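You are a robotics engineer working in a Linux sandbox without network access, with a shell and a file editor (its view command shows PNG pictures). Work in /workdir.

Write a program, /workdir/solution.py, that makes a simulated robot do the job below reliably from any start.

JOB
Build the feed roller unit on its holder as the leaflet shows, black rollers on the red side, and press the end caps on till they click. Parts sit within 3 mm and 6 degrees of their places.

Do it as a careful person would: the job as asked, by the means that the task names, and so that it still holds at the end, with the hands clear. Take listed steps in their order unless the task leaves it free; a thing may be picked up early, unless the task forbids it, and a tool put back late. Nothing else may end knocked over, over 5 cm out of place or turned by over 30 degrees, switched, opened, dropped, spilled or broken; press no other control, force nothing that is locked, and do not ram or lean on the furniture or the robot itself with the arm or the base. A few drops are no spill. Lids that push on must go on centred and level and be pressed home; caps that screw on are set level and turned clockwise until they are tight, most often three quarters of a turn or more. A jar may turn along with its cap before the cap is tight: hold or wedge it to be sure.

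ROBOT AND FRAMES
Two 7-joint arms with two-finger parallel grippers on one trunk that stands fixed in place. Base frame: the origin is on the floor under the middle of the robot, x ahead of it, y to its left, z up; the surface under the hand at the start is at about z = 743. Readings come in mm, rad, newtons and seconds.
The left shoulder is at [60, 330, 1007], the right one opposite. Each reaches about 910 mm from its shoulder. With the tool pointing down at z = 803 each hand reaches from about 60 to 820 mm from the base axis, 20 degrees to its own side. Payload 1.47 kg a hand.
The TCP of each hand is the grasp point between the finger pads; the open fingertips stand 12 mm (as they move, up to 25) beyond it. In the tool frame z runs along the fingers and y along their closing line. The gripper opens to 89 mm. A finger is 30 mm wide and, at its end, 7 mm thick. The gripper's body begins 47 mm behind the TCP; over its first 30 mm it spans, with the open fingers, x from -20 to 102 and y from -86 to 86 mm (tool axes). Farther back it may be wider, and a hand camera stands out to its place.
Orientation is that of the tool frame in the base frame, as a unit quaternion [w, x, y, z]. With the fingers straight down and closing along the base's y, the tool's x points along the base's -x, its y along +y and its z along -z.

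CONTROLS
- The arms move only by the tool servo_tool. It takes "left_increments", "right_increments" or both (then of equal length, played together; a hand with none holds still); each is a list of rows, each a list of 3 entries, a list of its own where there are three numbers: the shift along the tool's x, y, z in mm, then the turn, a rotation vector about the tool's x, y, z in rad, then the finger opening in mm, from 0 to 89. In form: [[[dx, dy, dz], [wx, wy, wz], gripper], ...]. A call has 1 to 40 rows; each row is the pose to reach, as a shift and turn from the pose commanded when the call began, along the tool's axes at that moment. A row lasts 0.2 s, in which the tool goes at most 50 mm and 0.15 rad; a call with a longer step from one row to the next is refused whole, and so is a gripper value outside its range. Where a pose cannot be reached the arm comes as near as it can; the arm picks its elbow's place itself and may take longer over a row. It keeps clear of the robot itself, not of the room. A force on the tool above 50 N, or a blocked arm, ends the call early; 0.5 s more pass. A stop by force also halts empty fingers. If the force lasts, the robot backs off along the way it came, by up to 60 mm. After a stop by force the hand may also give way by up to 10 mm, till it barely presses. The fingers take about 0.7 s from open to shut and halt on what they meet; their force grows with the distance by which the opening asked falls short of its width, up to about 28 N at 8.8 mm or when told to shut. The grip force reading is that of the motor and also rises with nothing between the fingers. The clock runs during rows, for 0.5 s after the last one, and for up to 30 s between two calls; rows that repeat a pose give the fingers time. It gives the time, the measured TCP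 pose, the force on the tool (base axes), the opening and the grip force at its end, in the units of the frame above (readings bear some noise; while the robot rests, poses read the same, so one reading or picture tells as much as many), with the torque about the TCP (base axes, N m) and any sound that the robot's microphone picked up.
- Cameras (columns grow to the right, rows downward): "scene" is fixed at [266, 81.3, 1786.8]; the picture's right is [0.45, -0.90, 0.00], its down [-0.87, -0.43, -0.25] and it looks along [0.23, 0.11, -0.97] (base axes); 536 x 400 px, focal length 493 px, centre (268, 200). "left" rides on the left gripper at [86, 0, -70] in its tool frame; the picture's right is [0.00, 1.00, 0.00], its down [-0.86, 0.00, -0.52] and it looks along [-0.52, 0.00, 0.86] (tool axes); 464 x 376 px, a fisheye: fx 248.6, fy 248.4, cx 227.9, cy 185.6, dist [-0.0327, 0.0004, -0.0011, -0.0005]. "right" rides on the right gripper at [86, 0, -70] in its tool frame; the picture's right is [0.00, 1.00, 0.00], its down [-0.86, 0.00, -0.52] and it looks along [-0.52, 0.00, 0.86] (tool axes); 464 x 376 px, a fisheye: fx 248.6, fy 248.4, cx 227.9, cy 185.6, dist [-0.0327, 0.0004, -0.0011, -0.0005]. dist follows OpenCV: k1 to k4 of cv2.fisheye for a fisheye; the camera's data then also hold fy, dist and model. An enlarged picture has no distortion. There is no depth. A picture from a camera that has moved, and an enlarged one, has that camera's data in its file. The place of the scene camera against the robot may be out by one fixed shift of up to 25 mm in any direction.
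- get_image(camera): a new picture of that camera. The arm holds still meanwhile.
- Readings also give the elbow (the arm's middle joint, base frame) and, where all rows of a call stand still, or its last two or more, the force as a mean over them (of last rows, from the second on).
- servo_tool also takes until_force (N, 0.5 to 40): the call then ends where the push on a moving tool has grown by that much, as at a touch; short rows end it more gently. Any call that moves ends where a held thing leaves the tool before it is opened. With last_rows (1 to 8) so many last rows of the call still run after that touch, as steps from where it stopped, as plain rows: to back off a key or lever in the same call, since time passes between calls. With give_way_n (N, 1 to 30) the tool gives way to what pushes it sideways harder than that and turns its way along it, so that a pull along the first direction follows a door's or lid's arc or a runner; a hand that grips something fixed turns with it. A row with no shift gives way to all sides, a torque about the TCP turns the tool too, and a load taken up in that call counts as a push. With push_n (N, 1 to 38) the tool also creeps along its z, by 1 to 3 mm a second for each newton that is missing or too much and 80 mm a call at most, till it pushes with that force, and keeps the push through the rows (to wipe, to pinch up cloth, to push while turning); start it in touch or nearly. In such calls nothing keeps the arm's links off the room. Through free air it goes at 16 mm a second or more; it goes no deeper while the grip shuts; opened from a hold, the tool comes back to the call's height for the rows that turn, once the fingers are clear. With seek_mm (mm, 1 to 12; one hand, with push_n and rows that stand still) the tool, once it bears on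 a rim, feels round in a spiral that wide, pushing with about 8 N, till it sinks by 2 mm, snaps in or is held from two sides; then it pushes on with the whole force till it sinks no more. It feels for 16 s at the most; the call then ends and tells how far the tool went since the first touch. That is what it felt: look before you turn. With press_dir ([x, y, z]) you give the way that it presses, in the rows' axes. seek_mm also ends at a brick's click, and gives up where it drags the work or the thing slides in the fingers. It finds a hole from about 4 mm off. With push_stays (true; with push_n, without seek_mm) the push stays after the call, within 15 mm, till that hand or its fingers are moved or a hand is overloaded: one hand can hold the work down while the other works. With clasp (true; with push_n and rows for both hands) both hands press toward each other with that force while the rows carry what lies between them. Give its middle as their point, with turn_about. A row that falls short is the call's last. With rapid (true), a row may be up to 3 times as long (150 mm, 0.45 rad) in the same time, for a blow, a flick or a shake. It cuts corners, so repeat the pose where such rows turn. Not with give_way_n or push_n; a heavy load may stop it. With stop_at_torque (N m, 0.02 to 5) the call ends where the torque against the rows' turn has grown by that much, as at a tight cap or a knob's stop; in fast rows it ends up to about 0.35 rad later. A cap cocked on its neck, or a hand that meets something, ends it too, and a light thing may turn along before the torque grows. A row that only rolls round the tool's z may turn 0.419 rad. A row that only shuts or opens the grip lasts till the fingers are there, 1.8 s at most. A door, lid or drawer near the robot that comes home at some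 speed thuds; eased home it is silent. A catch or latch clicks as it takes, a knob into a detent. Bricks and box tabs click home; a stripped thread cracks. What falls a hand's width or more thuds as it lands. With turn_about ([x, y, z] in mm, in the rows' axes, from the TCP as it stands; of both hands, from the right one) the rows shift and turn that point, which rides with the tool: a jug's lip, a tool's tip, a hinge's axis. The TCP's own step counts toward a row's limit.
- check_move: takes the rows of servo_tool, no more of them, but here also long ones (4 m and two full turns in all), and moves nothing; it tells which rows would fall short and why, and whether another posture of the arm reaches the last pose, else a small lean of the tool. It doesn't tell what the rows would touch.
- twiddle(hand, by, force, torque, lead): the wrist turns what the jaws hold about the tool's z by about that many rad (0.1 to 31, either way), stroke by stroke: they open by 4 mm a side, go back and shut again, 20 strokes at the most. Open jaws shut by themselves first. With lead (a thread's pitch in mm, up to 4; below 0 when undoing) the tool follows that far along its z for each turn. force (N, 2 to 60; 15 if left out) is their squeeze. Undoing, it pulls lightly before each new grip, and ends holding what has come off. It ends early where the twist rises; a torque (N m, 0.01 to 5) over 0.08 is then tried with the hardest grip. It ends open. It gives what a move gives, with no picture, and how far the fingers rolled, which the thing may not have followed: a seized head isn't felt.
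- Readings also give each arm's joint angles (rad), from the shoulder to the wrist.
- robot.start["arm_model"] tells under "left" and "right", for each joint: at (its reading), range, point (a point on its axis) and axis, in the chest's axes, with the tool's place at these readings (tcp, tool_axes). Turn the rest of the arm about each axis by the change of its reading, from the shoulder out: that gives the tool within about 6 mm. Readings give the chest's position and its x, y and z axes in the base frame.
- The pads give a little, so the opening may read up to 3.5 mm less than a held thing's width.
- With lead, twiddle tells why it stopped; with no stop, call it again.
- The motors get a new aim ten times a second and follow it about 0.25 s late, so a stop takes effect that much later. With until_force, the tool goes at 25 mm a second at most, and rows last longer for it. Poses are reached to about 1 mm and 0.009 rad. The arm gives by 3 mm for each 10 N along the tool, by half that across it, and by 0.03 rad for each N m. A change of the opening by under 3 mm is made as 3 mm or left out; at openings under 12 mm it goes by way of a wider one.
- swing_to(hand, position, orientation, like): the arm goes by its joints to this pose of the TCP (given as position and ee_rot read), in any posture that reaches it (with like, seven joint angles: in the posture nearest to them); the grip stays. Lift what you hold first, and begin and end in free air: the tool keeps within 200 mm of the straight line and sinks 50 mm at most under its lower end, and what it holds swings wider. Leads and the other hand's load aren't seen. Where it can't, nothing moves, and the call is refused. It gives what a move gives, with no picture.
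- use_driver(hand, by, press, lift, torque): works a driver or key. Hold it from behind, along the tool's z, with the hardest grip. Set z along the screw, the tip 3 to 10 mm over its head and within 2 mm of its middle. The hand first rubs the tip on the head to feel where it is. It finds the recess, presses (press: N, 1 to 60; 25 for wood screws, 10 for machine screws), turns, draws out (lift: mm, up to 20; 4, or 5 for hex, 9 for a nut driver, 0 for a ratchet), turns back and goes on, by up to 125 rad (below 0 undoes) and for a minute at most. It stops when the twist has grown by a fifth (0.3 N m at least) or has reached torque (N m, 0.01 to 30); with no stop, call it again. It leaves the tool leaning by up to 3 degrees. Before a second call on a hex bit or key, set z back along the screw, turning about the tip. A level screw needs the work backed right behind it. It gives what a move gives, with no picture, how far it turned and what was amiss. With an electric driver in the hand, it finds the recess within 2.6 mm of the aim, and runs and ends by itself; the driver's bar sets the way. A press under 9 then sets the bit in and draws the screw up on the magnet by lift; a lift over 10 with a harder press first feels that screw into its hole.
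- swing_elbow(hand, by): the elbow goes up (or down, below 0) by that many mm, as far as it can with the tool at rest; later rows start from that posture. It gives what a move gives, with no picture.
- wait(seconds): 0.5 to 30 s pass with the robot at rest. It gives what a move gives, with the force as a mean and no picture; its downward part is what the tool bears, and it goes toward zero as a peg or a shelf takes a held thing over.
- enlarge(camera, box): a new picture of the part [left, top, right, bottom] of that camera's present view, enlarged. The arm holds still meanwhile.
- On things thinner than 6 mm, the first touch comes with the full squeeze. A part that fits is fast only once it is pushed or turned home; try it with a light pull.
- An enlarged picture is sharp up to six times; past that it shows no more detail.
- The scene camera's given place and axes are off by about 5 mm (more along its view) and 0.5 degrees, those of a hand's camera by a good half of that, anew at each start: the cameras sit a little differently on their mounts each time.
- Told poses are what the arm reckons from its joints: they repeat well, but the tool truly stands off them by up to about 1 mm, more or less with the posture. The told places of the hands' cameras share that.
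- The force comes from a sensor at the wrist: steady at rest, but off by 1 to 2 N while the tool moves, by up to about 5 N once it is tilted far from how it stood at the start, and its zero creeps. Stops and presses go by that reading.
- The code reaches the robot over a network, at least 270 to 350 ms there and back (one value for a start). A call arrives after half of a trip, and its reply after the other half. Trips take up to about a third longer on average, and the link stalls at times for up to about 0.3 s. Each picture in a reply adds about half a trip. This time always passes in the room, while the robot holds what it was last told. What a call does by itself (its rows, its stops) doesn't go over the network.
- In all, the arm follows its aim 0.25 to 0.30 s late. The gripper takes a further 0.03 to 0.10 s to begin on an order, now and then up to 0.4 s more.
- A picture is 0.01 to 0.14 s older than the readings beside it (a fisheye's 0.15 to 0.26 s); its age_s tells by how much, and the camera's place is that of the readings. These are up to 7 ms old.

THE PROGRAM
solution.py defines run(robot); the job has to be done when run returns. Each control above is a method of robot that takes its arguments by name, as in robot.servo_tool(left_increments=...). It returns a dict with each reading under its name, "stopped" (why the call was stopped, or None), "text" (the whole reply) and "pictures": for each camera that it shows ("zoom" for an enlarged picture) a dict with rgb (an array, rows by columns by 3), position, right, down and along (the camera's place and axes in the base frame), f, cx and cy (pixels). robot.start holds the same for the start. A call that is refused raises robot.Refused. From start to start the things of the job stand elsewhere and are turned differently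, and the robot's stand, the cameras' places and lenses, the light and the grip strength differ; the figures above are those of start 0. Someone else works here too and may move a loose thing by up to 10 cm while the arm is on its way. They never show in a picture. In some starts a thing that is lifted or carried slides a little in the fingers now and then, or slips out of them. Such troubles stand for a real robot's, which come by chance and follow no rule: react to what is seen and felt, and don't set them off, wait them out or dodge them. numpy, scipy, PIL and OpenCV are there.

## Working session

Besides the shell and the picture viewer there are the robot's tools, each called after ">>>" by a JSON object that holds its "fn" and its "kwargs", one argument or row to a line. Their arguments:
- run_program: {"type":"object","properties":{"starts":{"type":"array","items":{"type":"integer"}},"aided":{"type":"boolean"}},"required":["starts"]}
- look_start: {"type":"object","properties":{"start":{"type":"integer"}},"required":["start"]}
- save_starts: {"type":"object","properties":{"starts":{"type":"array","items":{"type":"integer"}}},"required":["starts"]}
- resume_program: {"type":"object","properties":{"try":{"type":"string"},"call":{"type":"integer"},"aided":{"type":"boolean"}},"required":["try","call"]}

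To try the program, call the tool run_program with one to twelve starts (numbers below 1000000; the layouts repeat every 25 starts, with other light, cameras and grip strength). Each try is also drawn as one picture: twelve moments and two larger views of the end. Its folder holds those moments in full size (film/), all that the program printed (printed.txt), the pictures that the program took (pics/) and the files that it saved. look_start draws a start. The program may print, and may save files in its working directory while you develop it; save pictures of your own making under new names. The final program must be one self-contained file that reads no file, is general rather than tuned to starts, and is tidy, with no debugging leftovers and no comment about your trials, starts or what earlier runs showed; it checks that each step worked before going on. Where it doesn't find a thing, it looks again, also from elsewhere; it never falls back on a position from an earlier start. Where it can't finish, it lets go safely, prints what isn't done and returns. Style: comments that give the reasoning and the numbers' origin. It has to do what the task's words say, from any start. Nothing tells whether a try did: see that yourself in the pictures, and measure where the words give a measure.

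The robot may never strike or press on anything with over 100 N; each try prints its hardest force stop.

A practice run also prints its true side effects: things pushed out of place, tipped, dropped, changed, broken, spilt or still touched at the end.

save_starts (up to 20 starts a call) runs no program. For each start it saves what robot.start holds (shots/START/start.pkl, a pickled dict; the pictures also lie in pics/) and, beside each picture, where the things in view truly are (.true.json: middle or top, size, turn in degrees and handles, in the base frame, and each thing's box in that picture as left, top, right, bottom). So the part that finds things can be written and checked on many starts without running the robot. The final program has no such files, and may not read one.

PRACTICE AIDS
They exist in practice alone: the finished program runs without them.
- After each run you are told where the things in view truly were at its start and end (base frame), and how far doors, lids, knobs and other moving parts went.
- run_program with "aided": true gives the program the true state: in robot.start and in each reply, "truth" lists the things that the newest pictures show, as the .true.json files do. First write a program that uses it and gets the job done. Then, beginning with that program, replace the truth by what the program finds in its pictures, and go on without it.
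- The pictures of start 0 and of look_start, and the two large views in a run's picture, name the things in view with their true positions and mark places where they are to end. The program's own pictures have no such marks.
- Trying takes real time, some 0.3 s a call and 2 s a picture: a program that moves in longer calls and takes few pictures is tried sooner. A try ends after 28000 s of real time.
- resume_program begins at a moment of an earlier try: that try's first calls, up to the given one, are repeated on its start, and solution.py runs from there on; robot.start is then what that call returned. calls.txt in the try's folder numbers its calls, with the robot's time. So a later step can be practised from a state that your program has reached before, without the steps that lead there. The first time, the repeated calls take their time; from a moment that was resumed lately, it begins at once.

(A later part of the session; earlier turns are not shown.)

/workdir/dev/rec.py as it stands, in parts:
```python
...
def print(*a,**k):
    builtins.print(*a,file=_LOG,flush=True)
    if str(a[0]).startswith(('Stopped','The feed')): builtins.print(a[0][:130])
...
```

>>> {"fn": "run_program", "kwargs": {
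  "starts": [87,88,89,90,91,92,93,94,95,96,97,98]
}}

```text
start 87: the program ran to its end; ended at 1106 s after 558 calls; force stops 0; side effects: none; picture: runs/026_start87/film.png
truly, at the start (base frame, mm): roller shaft middle [676.0, 198.0, 836.0], turned -89.0 degrees; black pillar middle [677.0, 150.0, 812.0], turned -89.0 degrees; bearing plate middle [431.0, 215.0, 756.0], turned 116.0 degrees; short steel spacer middle [808.0, -9.0, 755.0], turned 25.0 degrees; black rubber roller middle [505.0, 52.0, 761.0], turned -36.0 degrees; short steel spacer middle [765.0, -60.0, 755.0], turned 58.0 degrees; black rubber roller middle [549.0, 212.0, 761.0], turned -38.0 degrees; long brass spacer middle [674.0, -130.0, 759.0], turned -28.0 degrees; yellow drive gear middle [713.0, 57.0, 756.0], turned -13.0 degrees; roller shaft middle [619.0, -231.0, 836.0], turned -84.0 degrees; black pillar middle [614.0, -183.0, 812.0], turned -84.0 degrees; bearing plate middle [455.0, -170.0, 756.0], turned -124.0 degrees; short steel spacer middle [389.0, 109.0, 755.0], turned -111.0 degrees; white pinch roller middle [736.0, -223.0, 761.0], turned -171.0 degrees; short steel spacer middle [534.0, 121.0, 755.0], turned -62.0 degrees; white pinch roller middle [547.0, -301.0, 761.0], turned 0.0 degrees
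truly, at the end (base frame, mm): roller shaft middle [630.0, 18.0, 830.0], turned -52.0 degrees; black pillar middle [627.0, 52.0, 829.0], turned -163.0 degrees; bearing plate middle [632.0, -2.0, 782.0], turned 95.0 degrees; short steel spacer middle [633.0, -22.0, 865.0], turned 61.0 degrees; black rubber roller middle [630.0, 17.0, 849.0], turned -50.0 degrees; short steel spacer middle [630.0, 17.0, 865.0], turned 103.0 degrees; black rubber roller middle [630.0, 18.0, 809.0], turned -81.0 degrees; long brass spacer middle [633.0, -22.0, 829.0], turned -16.0 degrees; yellow drive gear middle [630.0, 17.0, 889.0], turned -88.0 degrees; roller shaft middle [633.0, -22.0, 830.0], turned -77.0 degrees; black pillar middle [636.0, -56.0, 829.0], turned -9.0 degrees; bearing plate middle [631.0, -2.0, 877.0], turned -85.0 degrees; short steel spacer middle [630.0, 18.0, 793.0], turned -108.0 degrees; white pinch roller middle [633.0, -22.0, 849.0], turned -81.0 degrees; short steel spacer middle [633.0, -22.0, 793.0], turned -124.0 degrees; white pinch roller middle [633.0, -22.0, 809.0], turned 56.0 degrees
Trying again, since the short steel spacer is not where it was.
The feed roller unit is built, and both end caps clicked.

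start 88: the program ran to its end; ended at 1073 s after 547 calls; force stops 0; side effects: none; picture: runs/026_start88/film.png
truly, at the start (base frame, mm): roller shaft middle [673.0, 123.0, 820.0], turned -100.0 degrees; black pillar middle [664.0, 76.0, 796.0], turned -100.0 degrees; bearing plate middle [560.0, 119.0, 740.0], turned -113.0 degrees; short steel spacer middle [611.0, 222.0, 739.0], turned -149.0 degrees; black rubber roller middle [457.0, 202.0, 745.0], turned 23.0 degrees; short steel spacer middle [337.0, -229.0, 739.0], turned 73.0 degrees; black rubber roller middle [428.0, -42.0, 745.0], turned 4.0 degrees; long brass spacer middle [659.0, -170.0, 743.0], turned -53.0 degrees; yellow drive gear middle [676.0, -48.0, 740.0], turned 144.0 degrees; roller shaft middle [662.0, -301.0, 820.0], turned -115.0 degrees; black pillar middle [683.0, -257.0, 796.0], turned -115.0 degrees; bearing plate middle [349.0, -126.0, 740.0], turned -92.0 degrees; short steel spacer middle [671.0, 16.0, 739.0], turned 128.0 degrees; white pinch roller middle [518.0, -237.0, 745.0], turned -11.0 degrees; short steel spacer middle [571.0, 24.0, 739.0], turned -87.0 degrees; white pinch roller middle [561.0, -343.0, 745.0], turned 156.0 degrees
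truly, at the end (base frame, mm): roller shaft middle [570.0, -121.0, 814.0], turned -147.0 degrees; black pillar middle [568.0, -155.0, 813.0], turned -40.0 degrees; bearing plate middle [571.0, -101.0, 860.0], turned -92.0 degrees; short steel spacer middle [572.0, -81.0, 849.0], turned -178.0 degrees; black rubber roller middle [572.0, -81.0, 833.0], turned -23.0 degrees; short steel spacer middle [571.0, -81.0, 777.0], turned 106.0 degrees; black rubber roller middle [572.0, -81.0, 793.0], turned 20.0 degrees; long brass spacer middle [570.0, -121.0, 813.0], turned 41.0 degrees; yellow drive gear middle [572.0, -81.0, 872.0], turned 144.0 degrees; roller shaft middle [571.0, -81.0, 814.0], turned -128.0 degrees; black pillar middle [573.0, -47.0, 813.0], turned -71.0 degrees; bearing plate middle [571.0, -101.0, 766.0], turned -92.0 degrees; short steel spacer middle [570.0, -121.0, 849.0], turned 99.0 degrees; white pinch roller middle [570.0, -121.0, 793.0], turned 23.0 degrees; short steel spacer middle [570.0, -121.0, 777.0], turned -127.0 degrees; white pinch roller middle [570.0, -121.0, 833.0], turned -113.0 degrees
The feed roller unit is built, and both end caps clicked.

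start 89: the program ran to its end; ended at 1177 s after 571 calls; force stops 0; side effects: none; picture: runs/026_start89/film.png
truly, at the start (base frame, mm): roller shaft middle [662.0, 257.0, 830.0], turned -73.0 degrees; black pillar middle [676.0, 211.0, 807.0], turned -73.0 degrees; bearing plate middle [396.0, 74.0, 750.0], turned -92.0 degrees; short steel spacer middle [477.0, 24.0, 749.0], turned -175.0 degrees; black rubber roller middle [455.0, 140.0, 755.0], turned -106.0 degrees; short steel spacer middle [486.0, 56.0, 749.0], turned -81.0 degrees; black rubber roller middle [457.0, 240.0, 755.0], turned -33.0 degrees; long brass spacer middle [724.0, -53.0, 753.0], turned 83.0 degrees; yellow drive gear middle [385.0, 200.0, 750.0], turned -57.0 degrees; roller shaft middle [581.0, -230.0, 830.0], turned -59.0 degrees; black pillar middle [556.0, -189.0, 807.0], turned -59.0 degrees; bearing plate middle [426.0, -329.0, 750.0], turned 172.0 degrees; short steel spacer middle [641.0, 103.0, 749.0], turned -142.0 degrees; white pinch roller middle [696.0, -182.0, 755.0], turned 176.0 degrees; short steel spacer middle [758.0, -240.0, 749.0], turned 134.0 degrees; white pinch roller middle [604.0, -310.0, 755.0], turned 54.0 degrees
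truly, at the end (base frame, mm): roller shaft middle [582.0, -30.0, 824.0], turned -88.0 degrees; black pillar middle [582.0, -64.0, 824.0], turned -163.0 degrees; bearing plate middle [582.0, -10.0, 871.0], turned -89.0 degrees; short steel spacer middle [582.0, -30.0, 787.0], turned 157.0 degrees; black rubber roller middle [582.0, 10.0, 843.0], turned -151.0 degrees; short steel spacer middle [582.0, 10.0, 859.0], turned -52.0 degrees; black rubber roller middle [582.0, 10.0, 803.0], turned -79.0 degrees; long brass spacer middle [582.0, -30.0, 823.0], turned 79.0 degrees; yellow drive gear middle [582.0, 10.0, 883.0], turned -87.0 degrees; roller shaft middle [582.0, 10.0, 824.0], turned 1.0 degrees; black pillar middle [581.0, 44.0, 824.0], turned 0.0 degrees; bearing plate middle [582.0, -10.0, 776.0], turned -90.0 degrees; short steel spacer middle [582.0, 10.0, 787.0], turned 140.0 degrees; white pinch roller middle [582.0, -30.0, 843.0], turned -110.0 degrees; short steel spacer middle [582.0, -30.0, 859.0], turned 180.0 degrees; white pinch roller middle [582.0, -30.0, 803.0], turned 142.0 degrees
Trying again, since the bearing plate is not where it was.
Trying again, since the right hand was stopped on its way (stopped in row 7 (right hand): the held thing left the tool; the commanded pose is now the measured one).
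The feed roller unit is built, and both end caps clicked.

start 90: the program ran to its end; ended at 1215 s after 607 calls; force stops 0; side effects: none; picture: runs/026_start90/film.png
truly, at the start (base frame, mm): roller shaft middle [731.0, 176.0, 824.0], turned -110.0 degrees; black pillar middle [714.0, 131.0, 801.0], turned -110.0 degrees; bearing plate middle [483.0, 154.0, 744.0], turned -105.0 degrees; short steel spacer middle [729.0, 29.0, 743.0], turned 82.0 degrees; black rubber roller middle [608.0, 35.0, 749.0], turned -35.0 degrees; short steel spacer middle [725.0, 262.0, 743.0], turned -37.0 degrees; black rubber roller middle [599.0, 188.0, 749.0], turned -163.0 degrees; long brass spacer middle [740.0, -129.0, 747.0], turned -19.0 degrees; yellow drive gear middle [514.0, 276.0, 744.0], turned 117.0 degrees; roller shaft middle [753.0, -276.0, 824.0], turned -94.0 degrees; black pillar middle [757.0, -229.0, 801.0], turned -94.0 degrees; bearing plate middle [468.0, -201.0, 744.0], turned 87.0 degrees; short steel spacer middle [790.0, -72.0, 743.0], turned 171.0 degrees; white pinch roller middle [648.0, -218.0, 749.0], turned -71.0 degrees; short steel spacer middle [522.0, -287.0, 743.0], turned -143.0 degrees; white pinch roller middle [609.0, -100.0, 749.0], turned 66.0 degrees
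truly, at the end (base frame, mm): roller shaft middle [670.0, -67.0, 819.0], turned -81.0 degrees; black pillar middle [673.0, 7.0, 818.0], turned 175.0 degrees; bearing plate middle [671.0, -47.0, 865.0], turned -93.0 degrees; short steel spacer middle [670.0, -67.0, 781.0], turned 35.0 degrees; black rubber roller middle [672.0, -27.0, 837.0], turned 39.0 degrees; short steel spacer middle [672.0, -27.0, 853.0], turned -37.0 degrees; black rubber roller middle [672.0, -27.0, 797.0], turned 167.0 degrees; long brass spacer middle [670.0, -67.0, 817.0], turned 39.0 degrees; yellow drive gear middle [672.0, -27.0, 877.0], turned 57.0 degrees; roller shaft middle [672.0, -27.0, 819.0], turned -55.0 degrees; black pillar middle [669.0, -101.0, 818.0], turned -19.0 degrees; bearing plate middle [671.0, -47.0, 770.0], turned 88.0 degrees; short steel spacer middle [670.0, -67.0, 853.0], turned 156.0 degrees; white pinch roller middle [670.0, -67.0, 797.0], turned -55.0 degrees; short steel spacer middle [672.0, -27.0, 781.0], turned -103.0 degrees; white pinch roller middle [670.0, -67.0, 837.0], turned 157.0 degrees
The feed roller unit is built, and both end caps clicked.

start 91: the program ran to its end; ended at 1039 s after 524 calls; force stops 0; side effects: none; picture: runs/026_start91/film.png
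truly, at the start (base frame, mm): roller shaft middle [645.0, 20.0, 817.0], turned -80.0 degrees; black pillar middle [653.0, -27.0, 793.0], turned -80.0 degrees; bearing plate middle [411.0, -228.0, 736.0], turned 56.0 degrees; short steel spacer middle [715.0, 202.0, 735.0], turned -35.0 degrees; black rubber roller middle [637.0, -121.0, 741.0], turned -81.0 degrees; short steel spacer middle [462.0, 172.0, 735.0], turned 159.0 degrees; black rubber roller middle [616.0, 113.0, 741.0], turned 64.0 degrees; long brass spacer middle [708.0, -174.0, 739.0], turned -136.0 degrees; yellow drive gear middle [538.0, 140.0, 736.0], turned 4.0 degrees; roller shaft middle [601.0, -356.0, 817.0], turned -74.0 degrees; black pillar middle [588.0, -310.0, 793.0], turned -74.0 degrees; bearing plate middle [428.0, -83.0, 736.0], turned -56.0 degrees; short steel spacer middle [448.0, 107.0, 735.0], turned -151.0 degrees; white pinch roller middle [695.0, -233.0, 741.0], turned -114.0 degrees; short steel spacer middle [608.0, -235.0, 735.0], turned -172.0 degrees; white pinch roller middle [399.0, -340.0, 741.0], turned 139.0 degrees
truly, at the end (base frame, mm): roller shaft middle [563.0, -133.0, 811.0], turned -109.0 degrees; black pillar middle [558.0, -167.0, 810.0], turned -21.0 degrees; bearing plate middle [565.0, -114.0, 762.0], turned 82.0 degrees; short steel spacer middle [562.0, -133.0, 845.0], turned -95.0 degrees; black rubber roller middle [568.0, -94.0, 829.0], turned -20.0 degrees; short steel spacer middle [568.0, -94.0, 845.0], turned 130.0 degrees; black rubber roller middle [568.0, -94.0, 789.0], turned 17.0 degrees; long brass spacer middle [562.0, -133.0, 809.0], turned 148.0 degrees; yellow drive gear middle [568.0, -94.0, 869.0], turned 4.0 degrees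; roller shaft middle [568.0, -94.0, 811.0], turned 4.0 degrees; black pillar middle [573.0, -60.0, 810.0], turned 16.0 degrees; bearing plate middle [565.0, -113.0, 857.0], turned 82.0 degrees; short steel spacer middle [568.0, -94.0, 773.0], turned 180.0 degrees; white pinch roller middle [562.0, -133.0, 829.0], turned -69.0 degrees; short steel spacer middle [563.0, -133.0, 773.0], turned -68.0 degrees; white pinch roller middle [562.0, -133.0, 789.0], turned -161.0 degrees
The feed roller unit is built, and both end caps clicked.

start 92: the program ran to its end; ended at 1060 s after 530 calls; force stops 0; side effects: none; picture: runs/026_start92/film.png
truly, at the start (base frame, mm): roller shaft middle [668.0, 292.0, 821.0], turned -66.0 degrees; black pillar middle [688.0, 249.0, 797.0], turned -66.0 degrees; bearing plate middle [461.0, 187.0, 741.0], turned 119.0 degrees; short steel spacer middle [387.0, 157.0, 740.0], turned -25.0 degrees; black rubber roller middle [687.0, 150.0, 746.0], turned -136.0 degrees; short steel spacer middle [499.0, 291.0, 740.0], turned -118.0 degrees; black rubber roller middle [601.0, 242.0, 746.0], turned -17.0 degrees; long brass spacer middle [531.0, 230.0, 744.0], turned 36.0 degrees; yellow drive gear middle [517.0, 368.0, 741.0], turned 19.0 degrees; roller shaft middle [771.0, -126.0, 821.0], turned -77.0 degrees; black pillar middle [760.0, -79.0, 797.0], turned -77.0 degrees; bearing plate middle [524.0, -283.0, 741.0], turned 116.0 degrees; short steel spacer middle [744.0, -268.0, 740.0], turned 2.0 degrees; white pinch roller middle [610.0, -232.0, 746.0], turned 106.0 degrees; short steel spacer middle [558.0, 103.0, 740.0], turned 61.0 degrees; white pinch roller middle [641.0, -118.0, 746.0],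 turned 144.0 degrees
truly, at the end (base frame, mm): roller shaft middle [638.0, 88.0, 815.0], turned -42.0 degrees; black pillar middle [630.0, 121.0, 814.0], turned -140.0 degrees; bearing plate middle [642.0, 68.0, 767.0], turned 103.0 degrees; short steel spacer middle [638.0, 88.0, 778.0], turned -24.0 degrees; black rubber roller middle [638.0, 88.0, 834.0], turned 149.0 degrees; short steel spacer middle [647.0, 49.0, 778.0], turned -145.0 degrees; black rubber roller middle [638.0, 88.0, 794.0], turned -105.0 degrees; long brass spacer middle [638.0, 87.0, 814.0], turned 18.0 degrees; yellow drive gear middle [638.0, 88.0, 873.0], turned -11.0 degrees; roller shaft middle [647.0, 49.0, 815.0], turned -43.0 degrees; black pillar middle [655.0, 16.0, 814.0], turned 14.0 degrees; bearing plate middle [642.0, 68.0, 861.0], turned -77.0 degrees; short steel spacer middle [647.0, 49.0, 850.0], turned 46.0 degrees; white pinch roller middle [647.0, 49.0, 794.0], turned 152.0 degrees; short steel spacer middle [638.0, 88.0, 850.0], turned 0.0 degrees; white pinch roller middle [647.0, 49.0, 834.0], turned 99.0 degrees
The feed roller unit is built, and both end caps clicked.

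start 93: the program ran to its end; ended at 1428 s after 694 calls; force stops 0; side effects: none; picture: runs/026_start93/film.png
truly, at the start (base frame, mm): roller shaft middle [679.0, 225.0, 825.0], turned -76.0 degrees; black pillar middle [690.0, 179.0, 801.0], turned -76.0 degrees; bearing plate middle [498.0, 193.0, 745.0], turned 129.0 degrees; short steel spacer middle [541.0, 31.0, 744.0], turned 54.0 degrees; black rubber roller middle [612.0, 282.0, 750.0], turned -140.0 degrees; short steel spacer middle [551.0, -79.0, 744.0], turned -126.0 degrees; black rubber roller middle [405.0, 54.0, 750.0], turned -127.0 degrees; long brass spacer middle [384.0, 158.0, 748.0], turned -61.0 degrees; yellow drive gear middle [450.0, 303.0, 745.0], turned -40.0 degrees; roller shaft middle [705.0, -128.0, 825.0], turned -81.0 degrees; black pillar middle [698.0, -80.0, 801.0], turned -81.0 degrees; bearing plate middle [497.0, -78.0, 745.0], turned 111.0 degrees; short steel spacer middle [559.0, 113.0, 744.0], turned 94.0 degrees; white pinch roller middle [760.0, -34.0, 750.0], turned -150.0 degrees; short steel spacer middle [499.0, -212.0, 744.0], turned 100.0 degrees; white pinch roller middle [562.0, -330.0, 750.0], turned -174.0 degrees
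truly, at the end (base frame, mm): roller shaft middle [618.0, 42.0, 819.0], turned -65.0 degrees; black pillar middle [610.0, 75.0, 818.0], turned -136.0 degrees; bearing plate middle [623.0, 23.0, 771.0], turned 104.0 degrees; short steel spacer middle [628.0, 4.0, 854.0], turned 104.0 degrees; black rubber roller middle [618.0, 42.0, 838.0], turned -171.0 degrees; short steel spacer middle [619.0, 43.0, 782.0], turned -173.0 degrees; black rubber roller middle [618.0, 42.0, 798.0], turned -128.0 degrees; long brass spacer middle [619.0, 42.0, 818.0], turned -62.0 degrees; yellow drive gear middle [619.0, 42.0, 878.0], turned -70.0 degrees; roller shaft middle [628.0, 4.0, 819.0], turned -87.0 degrees; black pillar middle [637.0, -30.0, 818.0], turned 6.0 degrees; bearing plate middle [624.0, 23.0, 866.0], turned 104.0 degrees; short steel spacer middle [618.0, 42.0, 854.0], turned 154.0 degrees; white pinch roller middle [628.0, 4.0, 838.0], turned -42.0 degrees; short steel spacer middle [628.0, 4.0, 782.0], turned 143.0 degrees; white pinch roller middle [628.0, 4.0, 798.0], turned -97.0 degrees
Trying again, since the bearing plate is not where it was.
Trying again, since the left hand was stopped on its way (stopped in row 5 (left hand): the held thing left the tool; the commanded pose is now the measured one).
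Trying again, since the right hand was stopped on its way (stopped in row 7 (right hand): the held thing left the tool; the commanded pose is now the measured one).
Trying again, since the left hand was stopped on its way (stopped in row 28 (left hand): the held thing left the tool; the commanded pose is now the measured one).
Trying again, since the left hand was stopped on its way (stopped in row 17 (left hand): the held thing left the tool; the commanded pose is now the measured one).
The feed roller unit is built, and both end caps clicked.

start 94: the program ran to its end; ended at 1365 s after 729 calls; force stops 0; side effects: none; picture: runs/026_start94/film.png
truly, at the start (base frame, mm): roller shaft middle [763.0, -45.0, 818.0], turned -120.0 degrees; black pillar middle [739.0, -86.0, 794.0], turned -120.0 degrees; bearing plate middle [575.0, 78.0, 738.0], turned -25.0 degrees; short steel spacer middle [588.0, -307.0, 737.0], turned 98.0 degrees; black rubber roller middle [625.0, -106.0, 743.0], turned 173.0 degrees; short steel spacer middle [582.0, -379.0, 737.0], turned -112.0 degrees; black rubber roller middle [785.0, -231.0, 743.0], turned 127.0 degrees; long brass spacer middle [491.0, -128.0, 741.0], turned 161.0 degrees; yellow drive gear middle [506.0, -200.0, 738.0], turned -177.0 degrees; roller shaft middle [694.0, -474.0, 818.0], turned -90.0 degrees; black pillar middle [694.0, -426.0, 794.0], turned -90.0 degrees; bearing plate middle [552.0, -577.0, 738.0], turned -89.0 degrees; short steel spacer middle [460.0, -505.0, 737.0], turned -17.0 degrees; white pinch roller middle [497.0, -281.0, 743.0], turned 25.0 degrees; short steel spacer middle [681.0, -58.0, 737.0], turned 170.0 degrees; white pinch roller middle [691.0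, -555.0, 743.0], turned 92.0 degrees
truly, at the end (base frame, mm): roller shaft middle [641.0, -295.0, 812.0], turned -114.0 degrees; black pillar middle [635.0, -328.0, 811.0], turned -60.0 degrees; bearing plate middle [645.0, -275.0, 859.0], turned 79.0 degrees; short steel spacer middle [641.0, -295.0, 775.0], turned 164.0 degrees; black rubber roller middle [649.0, -255.0, 791.0], turned 174.0 degrees; short steel spacer middle [649.0, -255.0, 847.0], turned 53.0 degrees; black rubber roller middle [649.0, -256.0, 831.0], turned 68.0 degrees; long brass spacer middle [641.0, -295.0, 811.0], turned -167.0 degrees; yellow drive gear middle [649.0, -256.0, 871.0], turned -162.0 degrees; roller shaft middle [649.0, -255.0, 812.0], turned -22.0 degrees; black pillar middle [656.0, -222.0, 811.0], turned -15.0 degrees; bearing plate middle [645.0, -275.0, 764.0], turned 79.0 degrees; short steel spacer middle [649.0, -255.0, 775.0], turned 42.0 degrees; white pinch roller middle [641.0, -295.0, 791.0], turned 28.0 degrees; short steel spacer middle [641.0, -295.0, 847.0], turned -98.0 degrees; white pinch roller middle [641.0, -295.0, 831.0], turned -116.0 degrees
The feed roller unit is built, and both end caps clicked.

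start 95: the program ran to its end; ended at 1095 s after 547 calls; force stops 0; side effects: none; picture: runs/026_start95/film.png
truly, at the start (base frame, mm): roller shaft middle [724.0, 212.0, 827.0], turned -101.0 degrees; black pillar middle [716.0, 165.0, 803.0], turned -101.0 degrees; bearing plate middle [442.0, 92.0, 747.0], turned 123.0 degrees; short steel spacer middle [378.0, 33.0, 746.0], turned -58.0 degrees; black rubber roller middle [671.0, -13.0, 752.0], turned 51.0 degrees; short steel spacer middle [632.0, -201.0, 746.0], turned 106.0 degrees; black rubber roller middle [730.0, 92.0, 752.0], turned 92.0 degrees; long brass spacer middle [567.0, 121.0, 750.0], turned 178.0 degrees; yellow drive gear middle [483.0, 219.0, 747.0], turned 174.0 degrees; roller shaft middle [700.0, -266.0, 827.0], turned -80.0 degrees; black pillar middle [692.0, -218.0, 803.0], turned -80.0 degrees; bearing plate middle [428.0, -96.0, 747.0], turned -133.0 degrees; short steel spacer middle [747.0, -139.0, 746.0], turned 90.0 degrees; white pinch roller middle [559.0, -162.0, 752.0], turned -84.0 degrees; short steel spacer middle [633.0, -276.0, 746.0], turned 140.0 degrees; white pinch roller middle [465.0, -256.0, 752.0], turned -170.0 degrees
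truly, at the end (base frame, mm): roller shaft middle [615.0, -59.0, 821.0], turned -142.0 degrees; black pillar middle [617.0, -93.0, 820.0], turned -176.0 degrees; bearing plate middle [613.0, -39.0, 867.0], turned 94.0 degrees; black rubber roller middle [612.0, -19.0, 800.0], turned 25.0 degrees; short steel spacer middle [612.0, -19.0, 856.0], turned 152.0 degrees; black rubber roller middle [612.0, -19.0, 840.0], turned -32.0 degrees; long brass spacer middle [615.0, -59.0, 820.0], turned -154.0 degrees; yellow drive gear middle [612.0, -19.0, 879.0], turned 144.0 degrees; roller shaft middle [612.0, -19.0, 821.0], turned 16.0 degrees; black pillar middle [609.0, 15.0, 820.0], turned -5.0 degrees; bearing plate middle [613.0, -39.0, 773.0], turned -86.0 degrees; short steel spacer middle [615.0, -59.0, 856.0], turned 90.0 degrees; white pinch roller middle [615.0, -59.0, 840.0], turned -24.0 degrees; short steel spacer middle [615.0, -59.0, 784.0], turned -161.0 degrees; white pinch roller middle [615.0, -59.0, 800.0], turned -109.0 degrees; long brass spacer middle [611.0, -19.0, 820.0], turned -33.0 degrees
The feed roller unit is built, and both end caps clicked.

start 96: the program ran to its end; ended at 1205 s after 600 calls; force stops 0; side effects: none; picture: runs/026_start96/film.png
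truly, at the start (base frame, mm): roller shaft middle [519.0, 297.0, 833.0], turned -69.0 degrees; black pillar middle [536.0, 252.0, 809.0], turned -69.0 degrees; bearing plate middle [298.0, 374.0, 752.0], turned 7.0 degrees; short steel spacer middle [643.0, 317.0, 751.0], turned 90.0 degrees; black rubber roller middle [722.0, 350.0, 757.0], turned 167.0 degrees; short steel spacer middle [529.0, 165.0, 751.0], turned -131.0 degrees; black rubber roller middle [258.0, 245.0, 757.0], turned 113.0 degrees; long brass spacer middle [309.0, 213.0, 755.0], turned 95.0 degrees; yellow drive gear middle [365.0, 217.0, 752.0], turned -90.0 degrees; roller shaft middle [574.0, -70.0, 833.0], turned -97.0 degrees; black pillar middle [580.0, -22.0, 809.0], turned -97.0 degrees; bearing plate middle [342.0, -40.0, 752.0], turned -120.0 degrees; short steel spacer middle [350.0, 120.0, 751.0], turned -8.0 degrees; white pinch roller middle [650.0, -230.0, 757.0], turned 19.0 degrees; short steel spacer middle [427.0, 123.0, 751.0], turned 79.0 degrees; white pinch roller middle [568.0, 108.0, 757.0], turned -76.0 degrees
truly, at the end (base frame, mm): roller shaft middle [481.0, 78.0, 827.0], turned -54.0 degrees; black pillar middle [480.0, 112.0, 826.0], turned -145.0 degrees; bearing plate middle [482.0, 58.0, 873.0], turned 93.0 degrees; short steel spacer middle [483.0, 38.0, 861.0], turned 134.0 degrees; black rubber roller middle [481.0, 79.0, 845.0], turned -80.0 degrees; short steel spacer middle [481.0, 79.0, 861.0], turned 143.0 degrees; black rubber roller middle [481.0, 79.0, 805.0], turned 49.0 degrees; long brass spacer middle [483.0, 38.0, 825.0], turned 141.0 degrees; yellow drive gear middle [481.0, 78.0, 885.0], turned -105.0 degrees; roller shaft middle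 [483.0, 38.0, 827.0], turned -98.0 degrees; black pillar middle [485.0, 4.0, 826.0], turned -37.0 degrees; bearing plate middle [482.0, 58.0, 778.0], turned -87.0 degrees; short steel spacer middle [481.0, 79.0, 789.0], turned -41.0 degrees; white pinch roller middle [483.0, 38.0, 805.0], turned 79.0 degrees; short steel spacer middle [483.0, 38.0, 789.0], turned 51.0 degrees; white pinch roller middle [483.0, 38.0, 845.0], turned -137.0 degrees
Trying again, since the fingers did not get hold of the black roller.
Trying again, since the left hand was stopped on its way (stopped in row 12 (left hand): the held thing left the tool; the commanded pose is now the measured one).
The feed roller unit is built, and both end caps clicked.

start 97: the program ran to its end; ended at 1200 s after 606 calls; force stops 0; side effects: none; picture: runs/026_start97/film.png
truly, at the start (base frame, mm): roller shaft middle [674.0, 161.0, 833.0], turned -79.0 degrees; black pillar middle [683.0, 114.0, 809.0], turned -79.0 degrees; bearing plate middle [539.0, 90.0, 753.0], turned -156.0 degrees; short steel spacer middle [733.0, -25.0, 752.0], turned 93.0 degrees; black rubber roller middle [562.0, 206.0, 758.0], turned -157.0 degrees; short steel spacer middle [567.0, -78.0, 752.0], turned 64.0 degrees; black rubber roller middle [772.0, 192.0, 758.0], turned 144.0 degrees; long brass spacer middle [697.0, -9.0, 756.0], turned 19.0 degrees; yellow drive gear middle [481.0, 213.0, 753.0], turned -130.0 degrees; roller shaft middle [664.0, -288.0, 833.0], turned -85.0 degrees; black pillar middle [660.0, -240.0, 809.0], turned -85.0 degrees; bearing plate middle [409.0, 257.0, 753.0], turned 93.0 degrees; short steel spacer middle [435.0, -185.0, 752.0], turned -174.0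 degrees; white pinch roller middle [548.0, -322.0, 758.0], turned 56.0 degrees; short steel spacer middle [477.0, -245.0, 752.0], turned 143.0 degrees; white pinch roller middle [506.0, -169.0, 758.0], turned -94.0 degrees
truly, at the end (base frame, mm): roller shaft middle [618.0, -41.0, 827.0], turned -84.0 degrees; black pillar middle [615.0, -75.0, 826.0], turned -154.0 degrees; bearing plate middle [620.0, -21.0, 779.0], turned -96.0 degrees; short steel spacer middle [618.0, -41.0, 862.0], turned 124.0 degrees; black rubber roller middle [622.0, -1.0, 806.0], turned 158.0 degrees; short steel spacer middle [622.0, -1.0, 862.0], turned 154.0 degrees; black rubber roller middle [622.0, -1.0, 846.0], turned 99.0 degrees; long brass spacer middle [618.0, -41.0, 826.0], turned 109.0 degrees; yellow drive gear middle [622.0, -1.0, 886.0], turned -161.0 degrees; roller shaft middle [622.0, -1.0, 827.0], turned -17.0 degrees; black pillar middle [625.0, 33.0, 826.0], turned -12.0 degrees; bearing plate middle [620.0, -21.0, 874.0], turned 84.0 degrees; short steel spacer middle [622.0, -1.0, 790.0], turned -128.0 degrees; white pinch roller middle [618.0, -41.0, 806.0], turned 101.0 degrees; short steel spacer middle [618.0, -41.0, 790.0], turned -144.0 degrees; white pinch roller middle [618.0, -41.0, 846.0], turned -64.0 degrees
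Trying again, since the short steel spacer is not where it was.
The feed roller unit is built, and both end caps clicked.

start 98: the program ran to its end; ended at 1231 s after 626 calls; force stops 0; side effects: none; picture: runs/026_start98/film.png
truly, at the start (base frame, mm): roller shaft middle [577.0, 315.0, 831.0], turned -74.0 degrees; black pillar middle [590.0, 269.0, 807.0], turned -74.0 degrees; bearing plate middle [547.0, 188.0, 751.0], turned -162.0 degrees; short steel spacer middle [698.0, 30.0, 750.0], turned 103.0 degrees; black rubber roller middle [720.0, 199.0, 756.0], turned 32.0 degrees; short steel spacer middle [379.0, 196.0, 750.0], turned 14.0 degrees; black rubber roller middle [410.0, 146.0, 756.0], turned -15.0 degrees; long brass spacer middle [739.0, -6.0, 754.0], turned 15.0 degrees; yellow drive gear middle [435.0, 249.0, 751.0], turned 53.0 degrees; roller shaft middle [778.0, -114.0, 831.0], turned -90.0 degrees; black pillar middle [778.0, -66.0, 807.0], turned -90.0 degrees; bearing plate middle [573.0, -16.0, 751.0], turned 98.0 degrees; short steel spacer middle [669.0, 127.0, 750.0], turned -68.0 degrees; white pinch roller middle [684.0, -160.0, 756.0], turned 94.0 degrees; short steel spacer middle [534.0, -127.0, 750.0], turned -117.0 degrees; white pinch roller middle [654.0, -345.0, 756.0], turned 91.0 degrees
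truly, at the end (base frame, mm): roller shaft middle [616.0, 79.0, 825.0], turned -46.0 degrees; black pillar middle [610.0, 112.0, 824.0], turned -149.0 degrees; bearing plate middle [620.0, 59.0, 871.0], turned 101.0 degrees; short steel spacer middle [624.0, 40.0, 859.0], turned -136.0 degrees; black rubber roller middle [616.0, 79.0, 843.0], turned 18.0 degrees; short steel spacer middle [616.0, 79.0, 787.0], turned 40.0 degrees; black rubber roller middle [616.0, 79.0, 803.0], turned -26.0 degrees; long brass spacer middle [624.0, 40.0, 823.0], turned 107.0 degrees; yellow drive gear middle [616.0, 79.0, 883.0], turned 38.0 degrees; roller shaft middle [624.0, 40.0, 825.0], turned -68.0 degrees; black pillar middle [630.0, 6.0, 824.0], turned -15.0 degrees; bearing plate middle [620.0, 59.0, 777.0], turned 101.0 degrees; short steel spacer middle [624.0, 40.0, 788.0], turned -82.0 degrees; white pinch roller middle [624.0, 40.0, 843.0], turned 170.0 degrees; short steel spacer middle [616.0, 79.0, 859.0], turned -101.0 degrees; white pinch roller middle [624.0, 40.0, 803.0], turned 154.0 degrees
Trying again, since the left hand was stopped on its way (stopped in row 9 (left hand): the held thing left the tool; the commanded pose is now the measured one).
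Trying again, since the black roller is not where it was.
The feed roller unit is built, and both end caps clicked.
```

```bash
cd /workdir; ls runs/026_start87 runs/026_start87/film; ls runs/026_start87/pics | tail -8; python3 -c "
from PIL import Image; import glob
for f in sorted(glob.glob('runs/026_start87/film/*'))[-3:]: print(f, Image.open(f).size if f.endswith('png') else '')"
```

```text
runs/026_start87:
calls.txt
film
film.png
pics
printed.txt
solution.py

runs/026_start87/film:
00_0s.png
01_39s.png
02_83s.png
03_132s.png
04_189s.png
05_269s.png
06_378s.png
07_526s.png
08_721s.png
09_844s.png
10_992s.png
11_1106s.png
592_zoom.json
592_zoom.png
593_zoom.json
593_zoom.png
594_zoom.json
594_zoom.png
602_zoom.json
602_zoom.png
runs/026_start87/film/09_844s.png (640, 400)
runs/026_start87/film/10_992s.png (640, 400)
runs/026_start87/film/11_1106s.png (640, 400)
```

```bash
cd /workdir && cat > dev/ends.py <<'E'
import sys,glob,cv2,numpy as np
# montage: the finished unit, cut from the last film frame (found by the yellow gear next to red caps)
T=[]
for d in sorted(glob.glob(f'/workdir/runs/{sys.argv[1]}_start*'),key=lambda d:int(d.split('start')[-1])):
    im=cv2.imread(sorted(glob.glob(d+'/film/*.png'))[-1]); first=cv2.imread(sorted(glob.glob(d+'/film/*.png'))[0])
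    b,g,r=[im[...,i].astype(float) for i in range(3)]
    m=((r>1.6*b)&(g>1.3*b)&(r>g)&(r>110)&(np.abs(im.astype(int)-first).sum(2)>60)).astype(np.float32)
    _,_,_,(x,y)=cv2.minMaxLoc(cv2.GaussianBlur(m,(0,0),4))
    p=cv2.copyMakeBorder(im,100,100,100,100,cv2.BORDER_CONSTANT)
    c=cv2.resize(p[y+100-25:y+100+95,x+100-50:x+100+60],None,fx=3,fy=3,interpolation=cv2.INTER_CUBIC)
    cv2.putText(c,d.split('start')[-1],(5,22),0,0.8,(0,255,255),2); T.append(c)
while len(T)%4: T.append(0*T[0])
cv2.imwrite('/workdir/tmp/ends.png',np.vstack([np.hstack(T[i:i+4]) for i in range(0,len(T),4)]))
E
cd dev && python3 ends.py 026
```

```text
(no output)
```

View /workdir/tmp/ends.png

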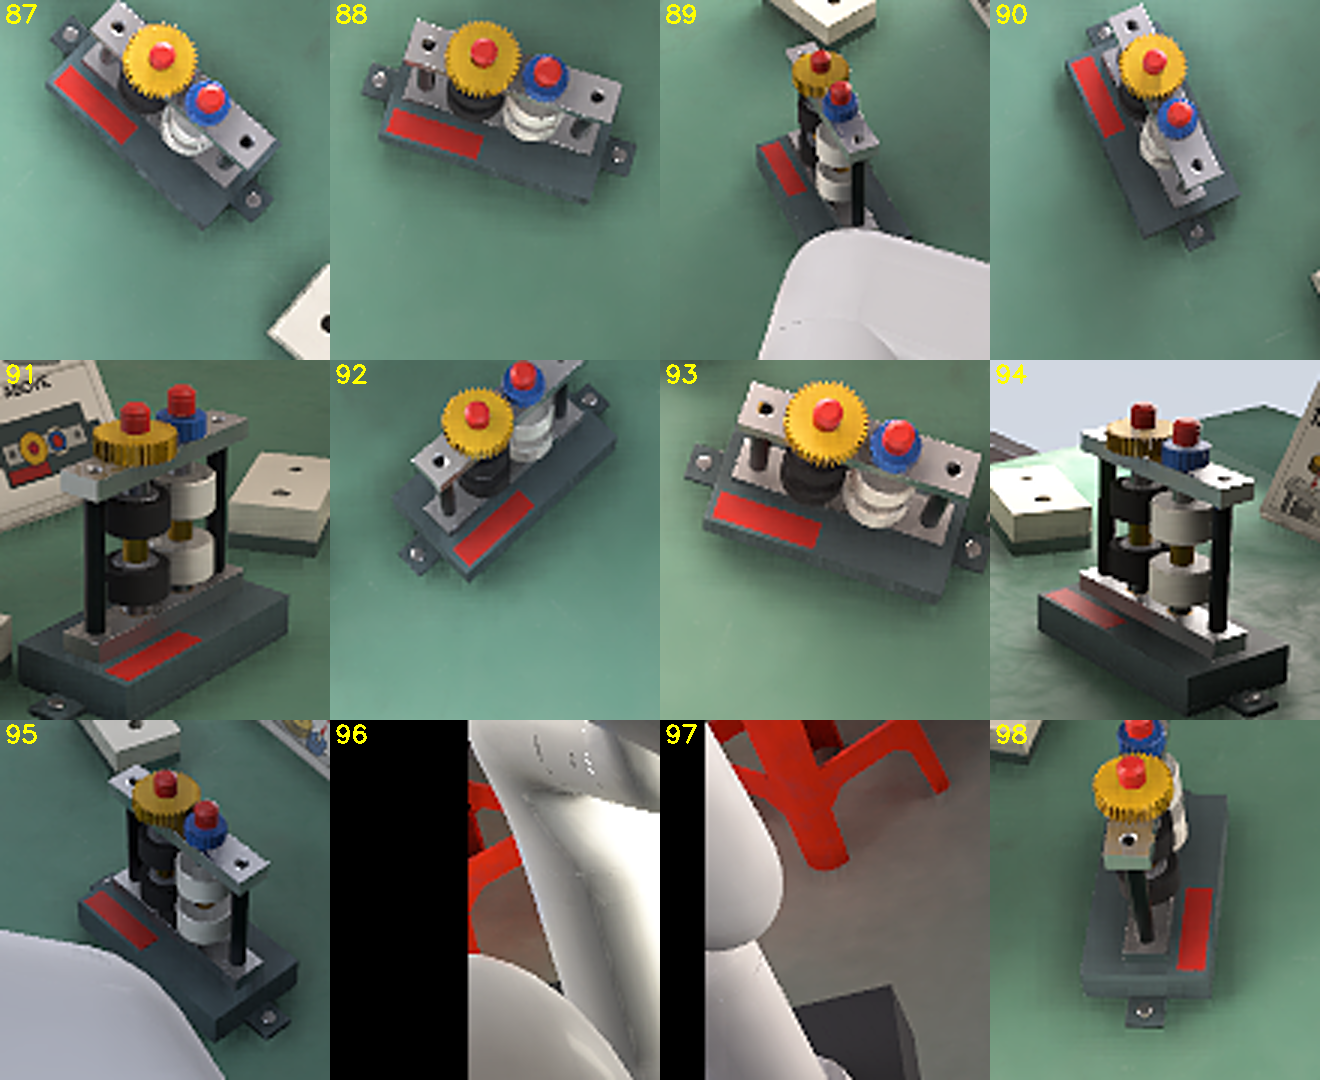

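```bash
cd /workdir/dev && python3 - <<'E'
import glob,cv2,numpy as np
rows=[]
for s in (96,97):
    d=f'/workdir/runs/026_start{s}'
    a=cv2.imread(sorted(glob.glob(d+'/film/*.png'))[-1]); b=cv2.imread(sorted(glob.glob(d+'/pics/*.png'))[-1])
    rows.append(np.hstack([a,cv2.resize(b,(400,400))]))
cv2.imwrite('/workdir/tmp/ends2.png',np.vstack(rows))
E
```

```text
(no output)
```

View /workdir/tmp/ends2.png

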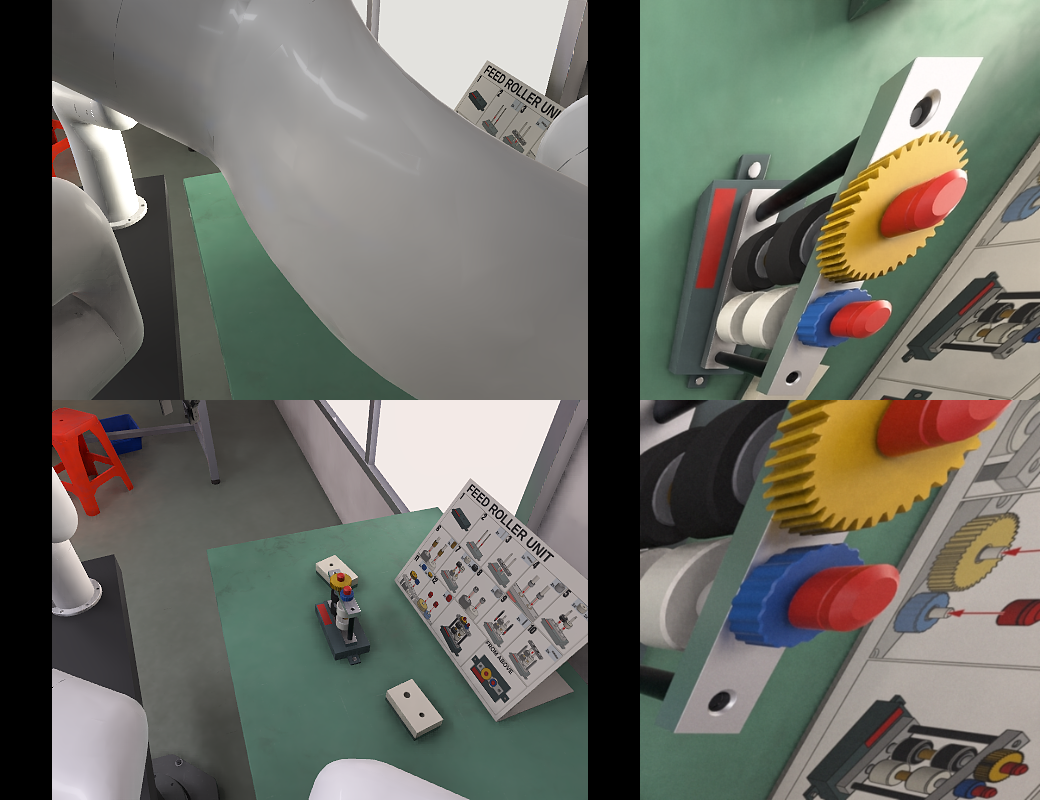

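```bash
cd /workdir && python3 - <<'E'
import itertools
for s in (93,94,96):
    L=[l.split() for l in open(f'runs/026_start{s}/calls.txt') if l[0].isdigit()]
    out=[]
    for k,g in itertools.groupby(L,key=lambda l:l[3]):
        g=list(g); c={'servo_tool':'s','enlarge':'e','get_image':'G','swing_to':'W'}[k]
        out.append(f'{c}{len(g)}' if c in 'se' else f'[{c}@{g[0][0]}]' if c=='G' else 'W')
    print(s,' '.join(out)); print()
E
tail -3 runs/026_start93/calls.txt; ls runs/026_start96/pics | tail -6
```

```text
93 [G@1] s3 W s1 e1 s1 e1 s1 e1 s1 e1 s1 e1 s1 e1 s3 e1 s1 e1 s1 e1 s1 e1 s1 e1 s1 e1 s1 e4 [G@38] s1 e4 [G@44] s1 e4 [G@50] s2 e4 [G@57] s1 e4 [G@63] s1 e4 [G@69] s1 e1 s2 e3 s2 e3 s2 e1 s1 e1 s5 e2 s8 e1 s2 e1 s1 e1 s5 e2 s8 e1 s2 e1 s1 e1 s1 e13 s1 e1 s1 e1 s1 e1 s7 e12 s1 e1 s6 e13 s1 e1 s1 e1 s1 e1 s5 e4 s7 e1 s1 W s1 e1 s1 e1 s5 e3 s7 e1 s1 W s1 e1 s1 e1 s5 e3 s7 e1 s2 e1 s1 e1 s5 e3 s7 e1 s2 e1 s1 e1 s5 e3 s7 e1 s2 e1 s1 e1 s5 e3 s7 e1 s1 W s1 e1 s1 e1 s5 e3 s7 e1 s2 e1 s1 e1 s5 e3 s8 e1 s2 e1 s1 e1 s7 e5 s1 e1 s1 e1 s1 e1 s11 e6 s1 e1 s1 e1 s8 W s1 e6 s1 e1 s1 e1 s5 e3 s8 e1 s1 e1 s1 e1 s7 e7 s1 e1 s1 e1 s5 e3 s8 e1 s1 e1 s1 e1 s1 e1 s5 e1 s5 e1 s1 e1 s5 e3 s8 e1 s1 e1 s1 e1 s5 e2 s7 e1 s2 e1 s1 e1 s5 e2 s7 e1 s2 e1 s1 e1 s5 e4 s8 e1 s1 W s1 e1 s1 e1 s5 e3 s8 e1 s1 W s1 e1 s1 e1 s5 e3 s8 e1 s1 W s1 e1 s1 e1 s5 e3 s7 e1 s12 e1 s1 e1 s5 e3 s7 e1 s14

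94 [G@1] s4 e1 s1 W s1 e1 s1 e1 s1 e1 s1 e1 s1 e1 s3 e1 s1 e1 s1 e1 s1 e1 s1 e1 s1 e1 s1 e4 [G@39] s2 e4 [G@46] s1 e4 [G@52] s1 W s1 e4 [G@60] s1 e4 [G@66] s1 e4 [G@72] s1 e3 s1 e3 s1 e1 s1 e1 s1 e1 s5 e1 s5 e1 s1 e1 s5 e2 s8 e1 s1 e1 s1 e1 s5 e2 s8 e1 s2 e1 s1 e1 s6 e4 s7 e1 s1 e1 s1 e1 s5 e3 s7 W s1 e4 s1 e4 s1 e4 s1 e6 s1 e5 s1 e7 s2 e4 s2 e5 s1 e4 s1 e6 s1 e7 s1 e5 s1 e4 s1 e7 s1 e4 s1 e4 s1 e5 s1 e5 s1 e7 s1 e4 s2 e5 s2 e4 s2 e6 s2 e5 s1 e5 s1 e5 s1 e6 s2 e5 s2 e5 s1 e4 s1 e1 s1 e1 s5 e1 s1 e3 s7 e1 s1 e1 s1 e1 s5 e3 s7 e1 s1 e1 s1 e1 s5 e3 s7 e1 s1 e1 s1 e1 s5 e3 s7 e1 s1 W s1 e1 s1 e1 s5 e3 s7 e1 s1 e1 s1 e1 s5 e3 s8 e1 s1 e1 s1 e1 s5 e3 s8 e1 s2 e1 s1 e1 s6 e3 s8 e1 s1 e1 s1 e1 s5 e3 s8 e1 s1 W s1 e1 s1 e1 s5 e2 s7 e1 s1 e1 s1 e1 s5 e2 s7 e1 s1 e1 s1 e1 s5 e4 s8 W s1 e1 s1 e1 s1 e1 s5 e3 s8 e1 s1 e1 s1 e1 s5 e3 s8 e1 s1 e1 s1 e1 s5 e3 s7 e1 s13 e1 s1 e1 s5 e3 s7 e1 s13

96 [G@1] s3 e1 s1 e1 s1 e1 s1 e1 s1 e1 s1 W s1 e1 s3 e1 s1 e1 s1 e1 s1 e1 s1 e1 s1 e1 s1 e4 [G@38] s1 e4 [G@44] s1 e4 [G@50] s1 e4 [G@56] s1 W s1 e4 [G@64] s1 e4 [G@70] s1 e3 s2 e3 s1 e1 s1 e1 s1 e1 s5 e1 s5 e1 s1 e1 s5 e2 s8 W s1 e1 s2 e1 s1 e1 s5 e2 s8 e1 s1 e1 s1 e1 s5 e4 s7 e1 s2 e1 s1 e1 s5 e3 s7 e1 s2 e1 s1 e1 s5 e3 s7 W s1 e1 s1 e1 s1 e1 s5 e3 s7 e1 s1 e1 s1 e1 s5 e3 s7 e1 s1 e1 s1 e1 s5 e3 s7 e1 s1 e1 s1 e1 s5 e3 s7 e1 s2 e1 s1 e1 s5 e10 s1 e1 s1 e1 s7 e8 s1 e1 s1 e1 s1 e1 s5 e1 s6 e1 s1 e1 s5 e3 s8 W s1 e1 s2 e1 s1 e1 s5 e3 s8 e1 s1 e1 s1 e1 s5 e3 s8 e1 s1 e1 s1 e1 s5 e3 s8 e1 s1 e1 s1 e1 s5 e2 s7 e1 s2 e1 s1 e1 s5 e2 s7 e1 s1 e1 s1 e1 s5 e4 s8 W s1 e1 s2 e1 s1 e1 s5 e3 s8 e1 s2 e1 s1 e1 s5 e3 s8 e1 s2 e1 s1 e1 s5 e3 s7 e1 s12 e1 s1 e1 s5 e3 s7 W s1 e1 s13

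692 1421.3 s servo_tool
693 1422.8 s servo_tool
694 1427.7 s servo_tool
632_zoom.json
632_zoom.png
633_zoom.json
633_zoom.png
644_zoom.json
644_zoom.png
```

View /workdir/runs/026_start93/film.png

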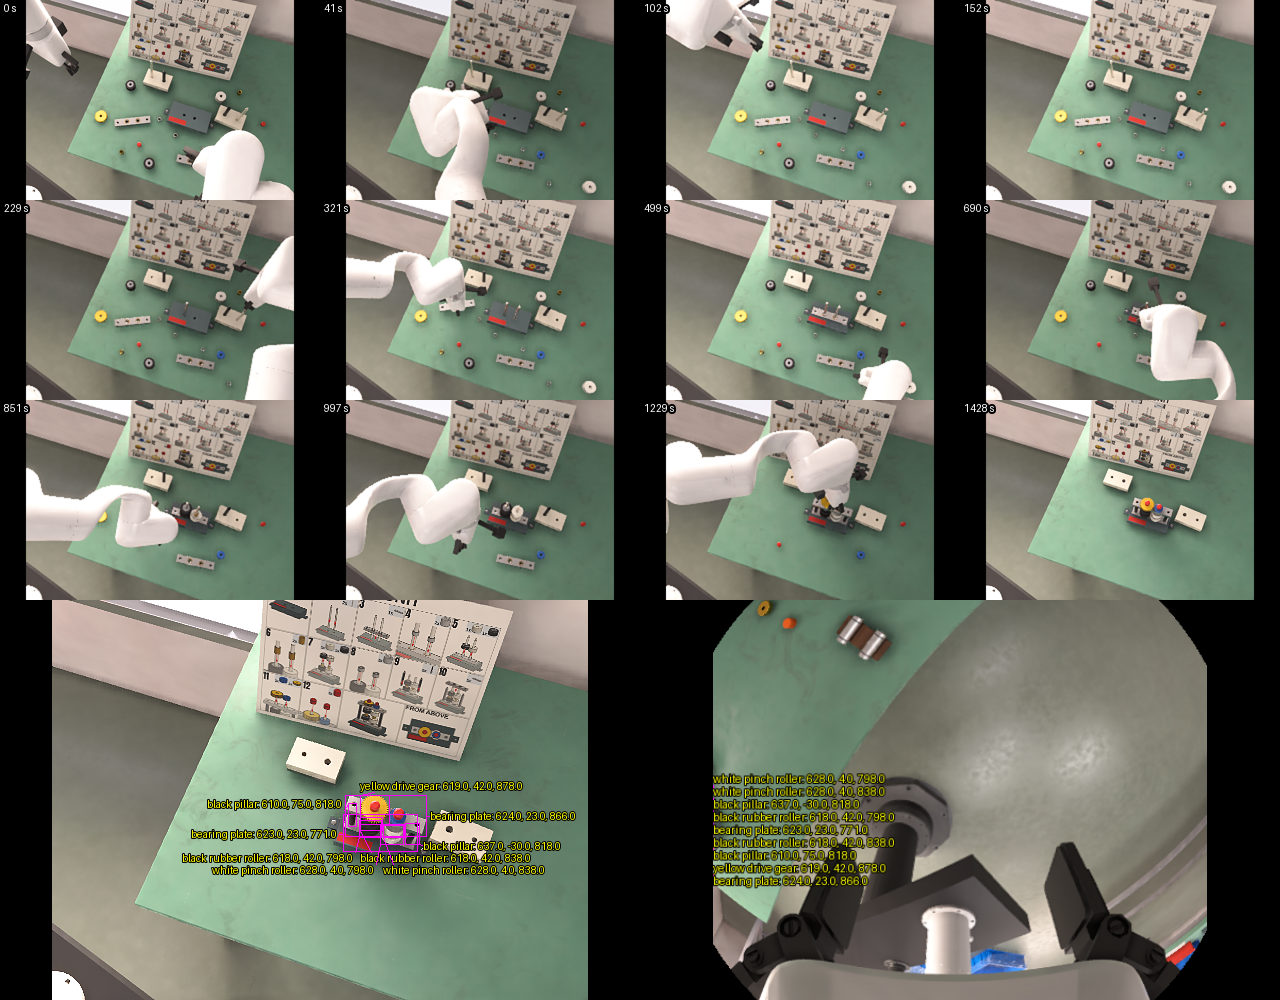

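```bash
cd /workdir/dev && python3 - <<'E'
import glob,cv2,numpy as np,itertools
d='/workdir/runs/026_start94'
L=[l.split() for l in open(d+'/calls.txt') if l[0].isdigit()]
P=sorted(glob.glob(d+'/pics/*.png')); P=[p for p in P if not p.split('/')[-1].startswith('000')]
pc=[l for l in L if l[3] in('enlarge','get_image')]
print(len(P),len(pc))
# first group of four after call 150 that follows a swing
k=[i for i,l in enumerate(L) if l[3]=='swing_to' and int(l[0])>150][0]
n=int(L[k][0]); i=[j for j,l in enumerate(pc) if int(l[0])>n][0]+len(P)-len(pc); print(n,P[i])
T=[cv2.resize(cv2.imread(P[j]),(420,420)) for j in (i,i+1,i+4)]
cv2.imwrite('/workdir/tmp/q.png',np.hstack(T))
E
```

```text
323 323
179 /workdir/runs/026_start94/pics/215_zoom.png
```

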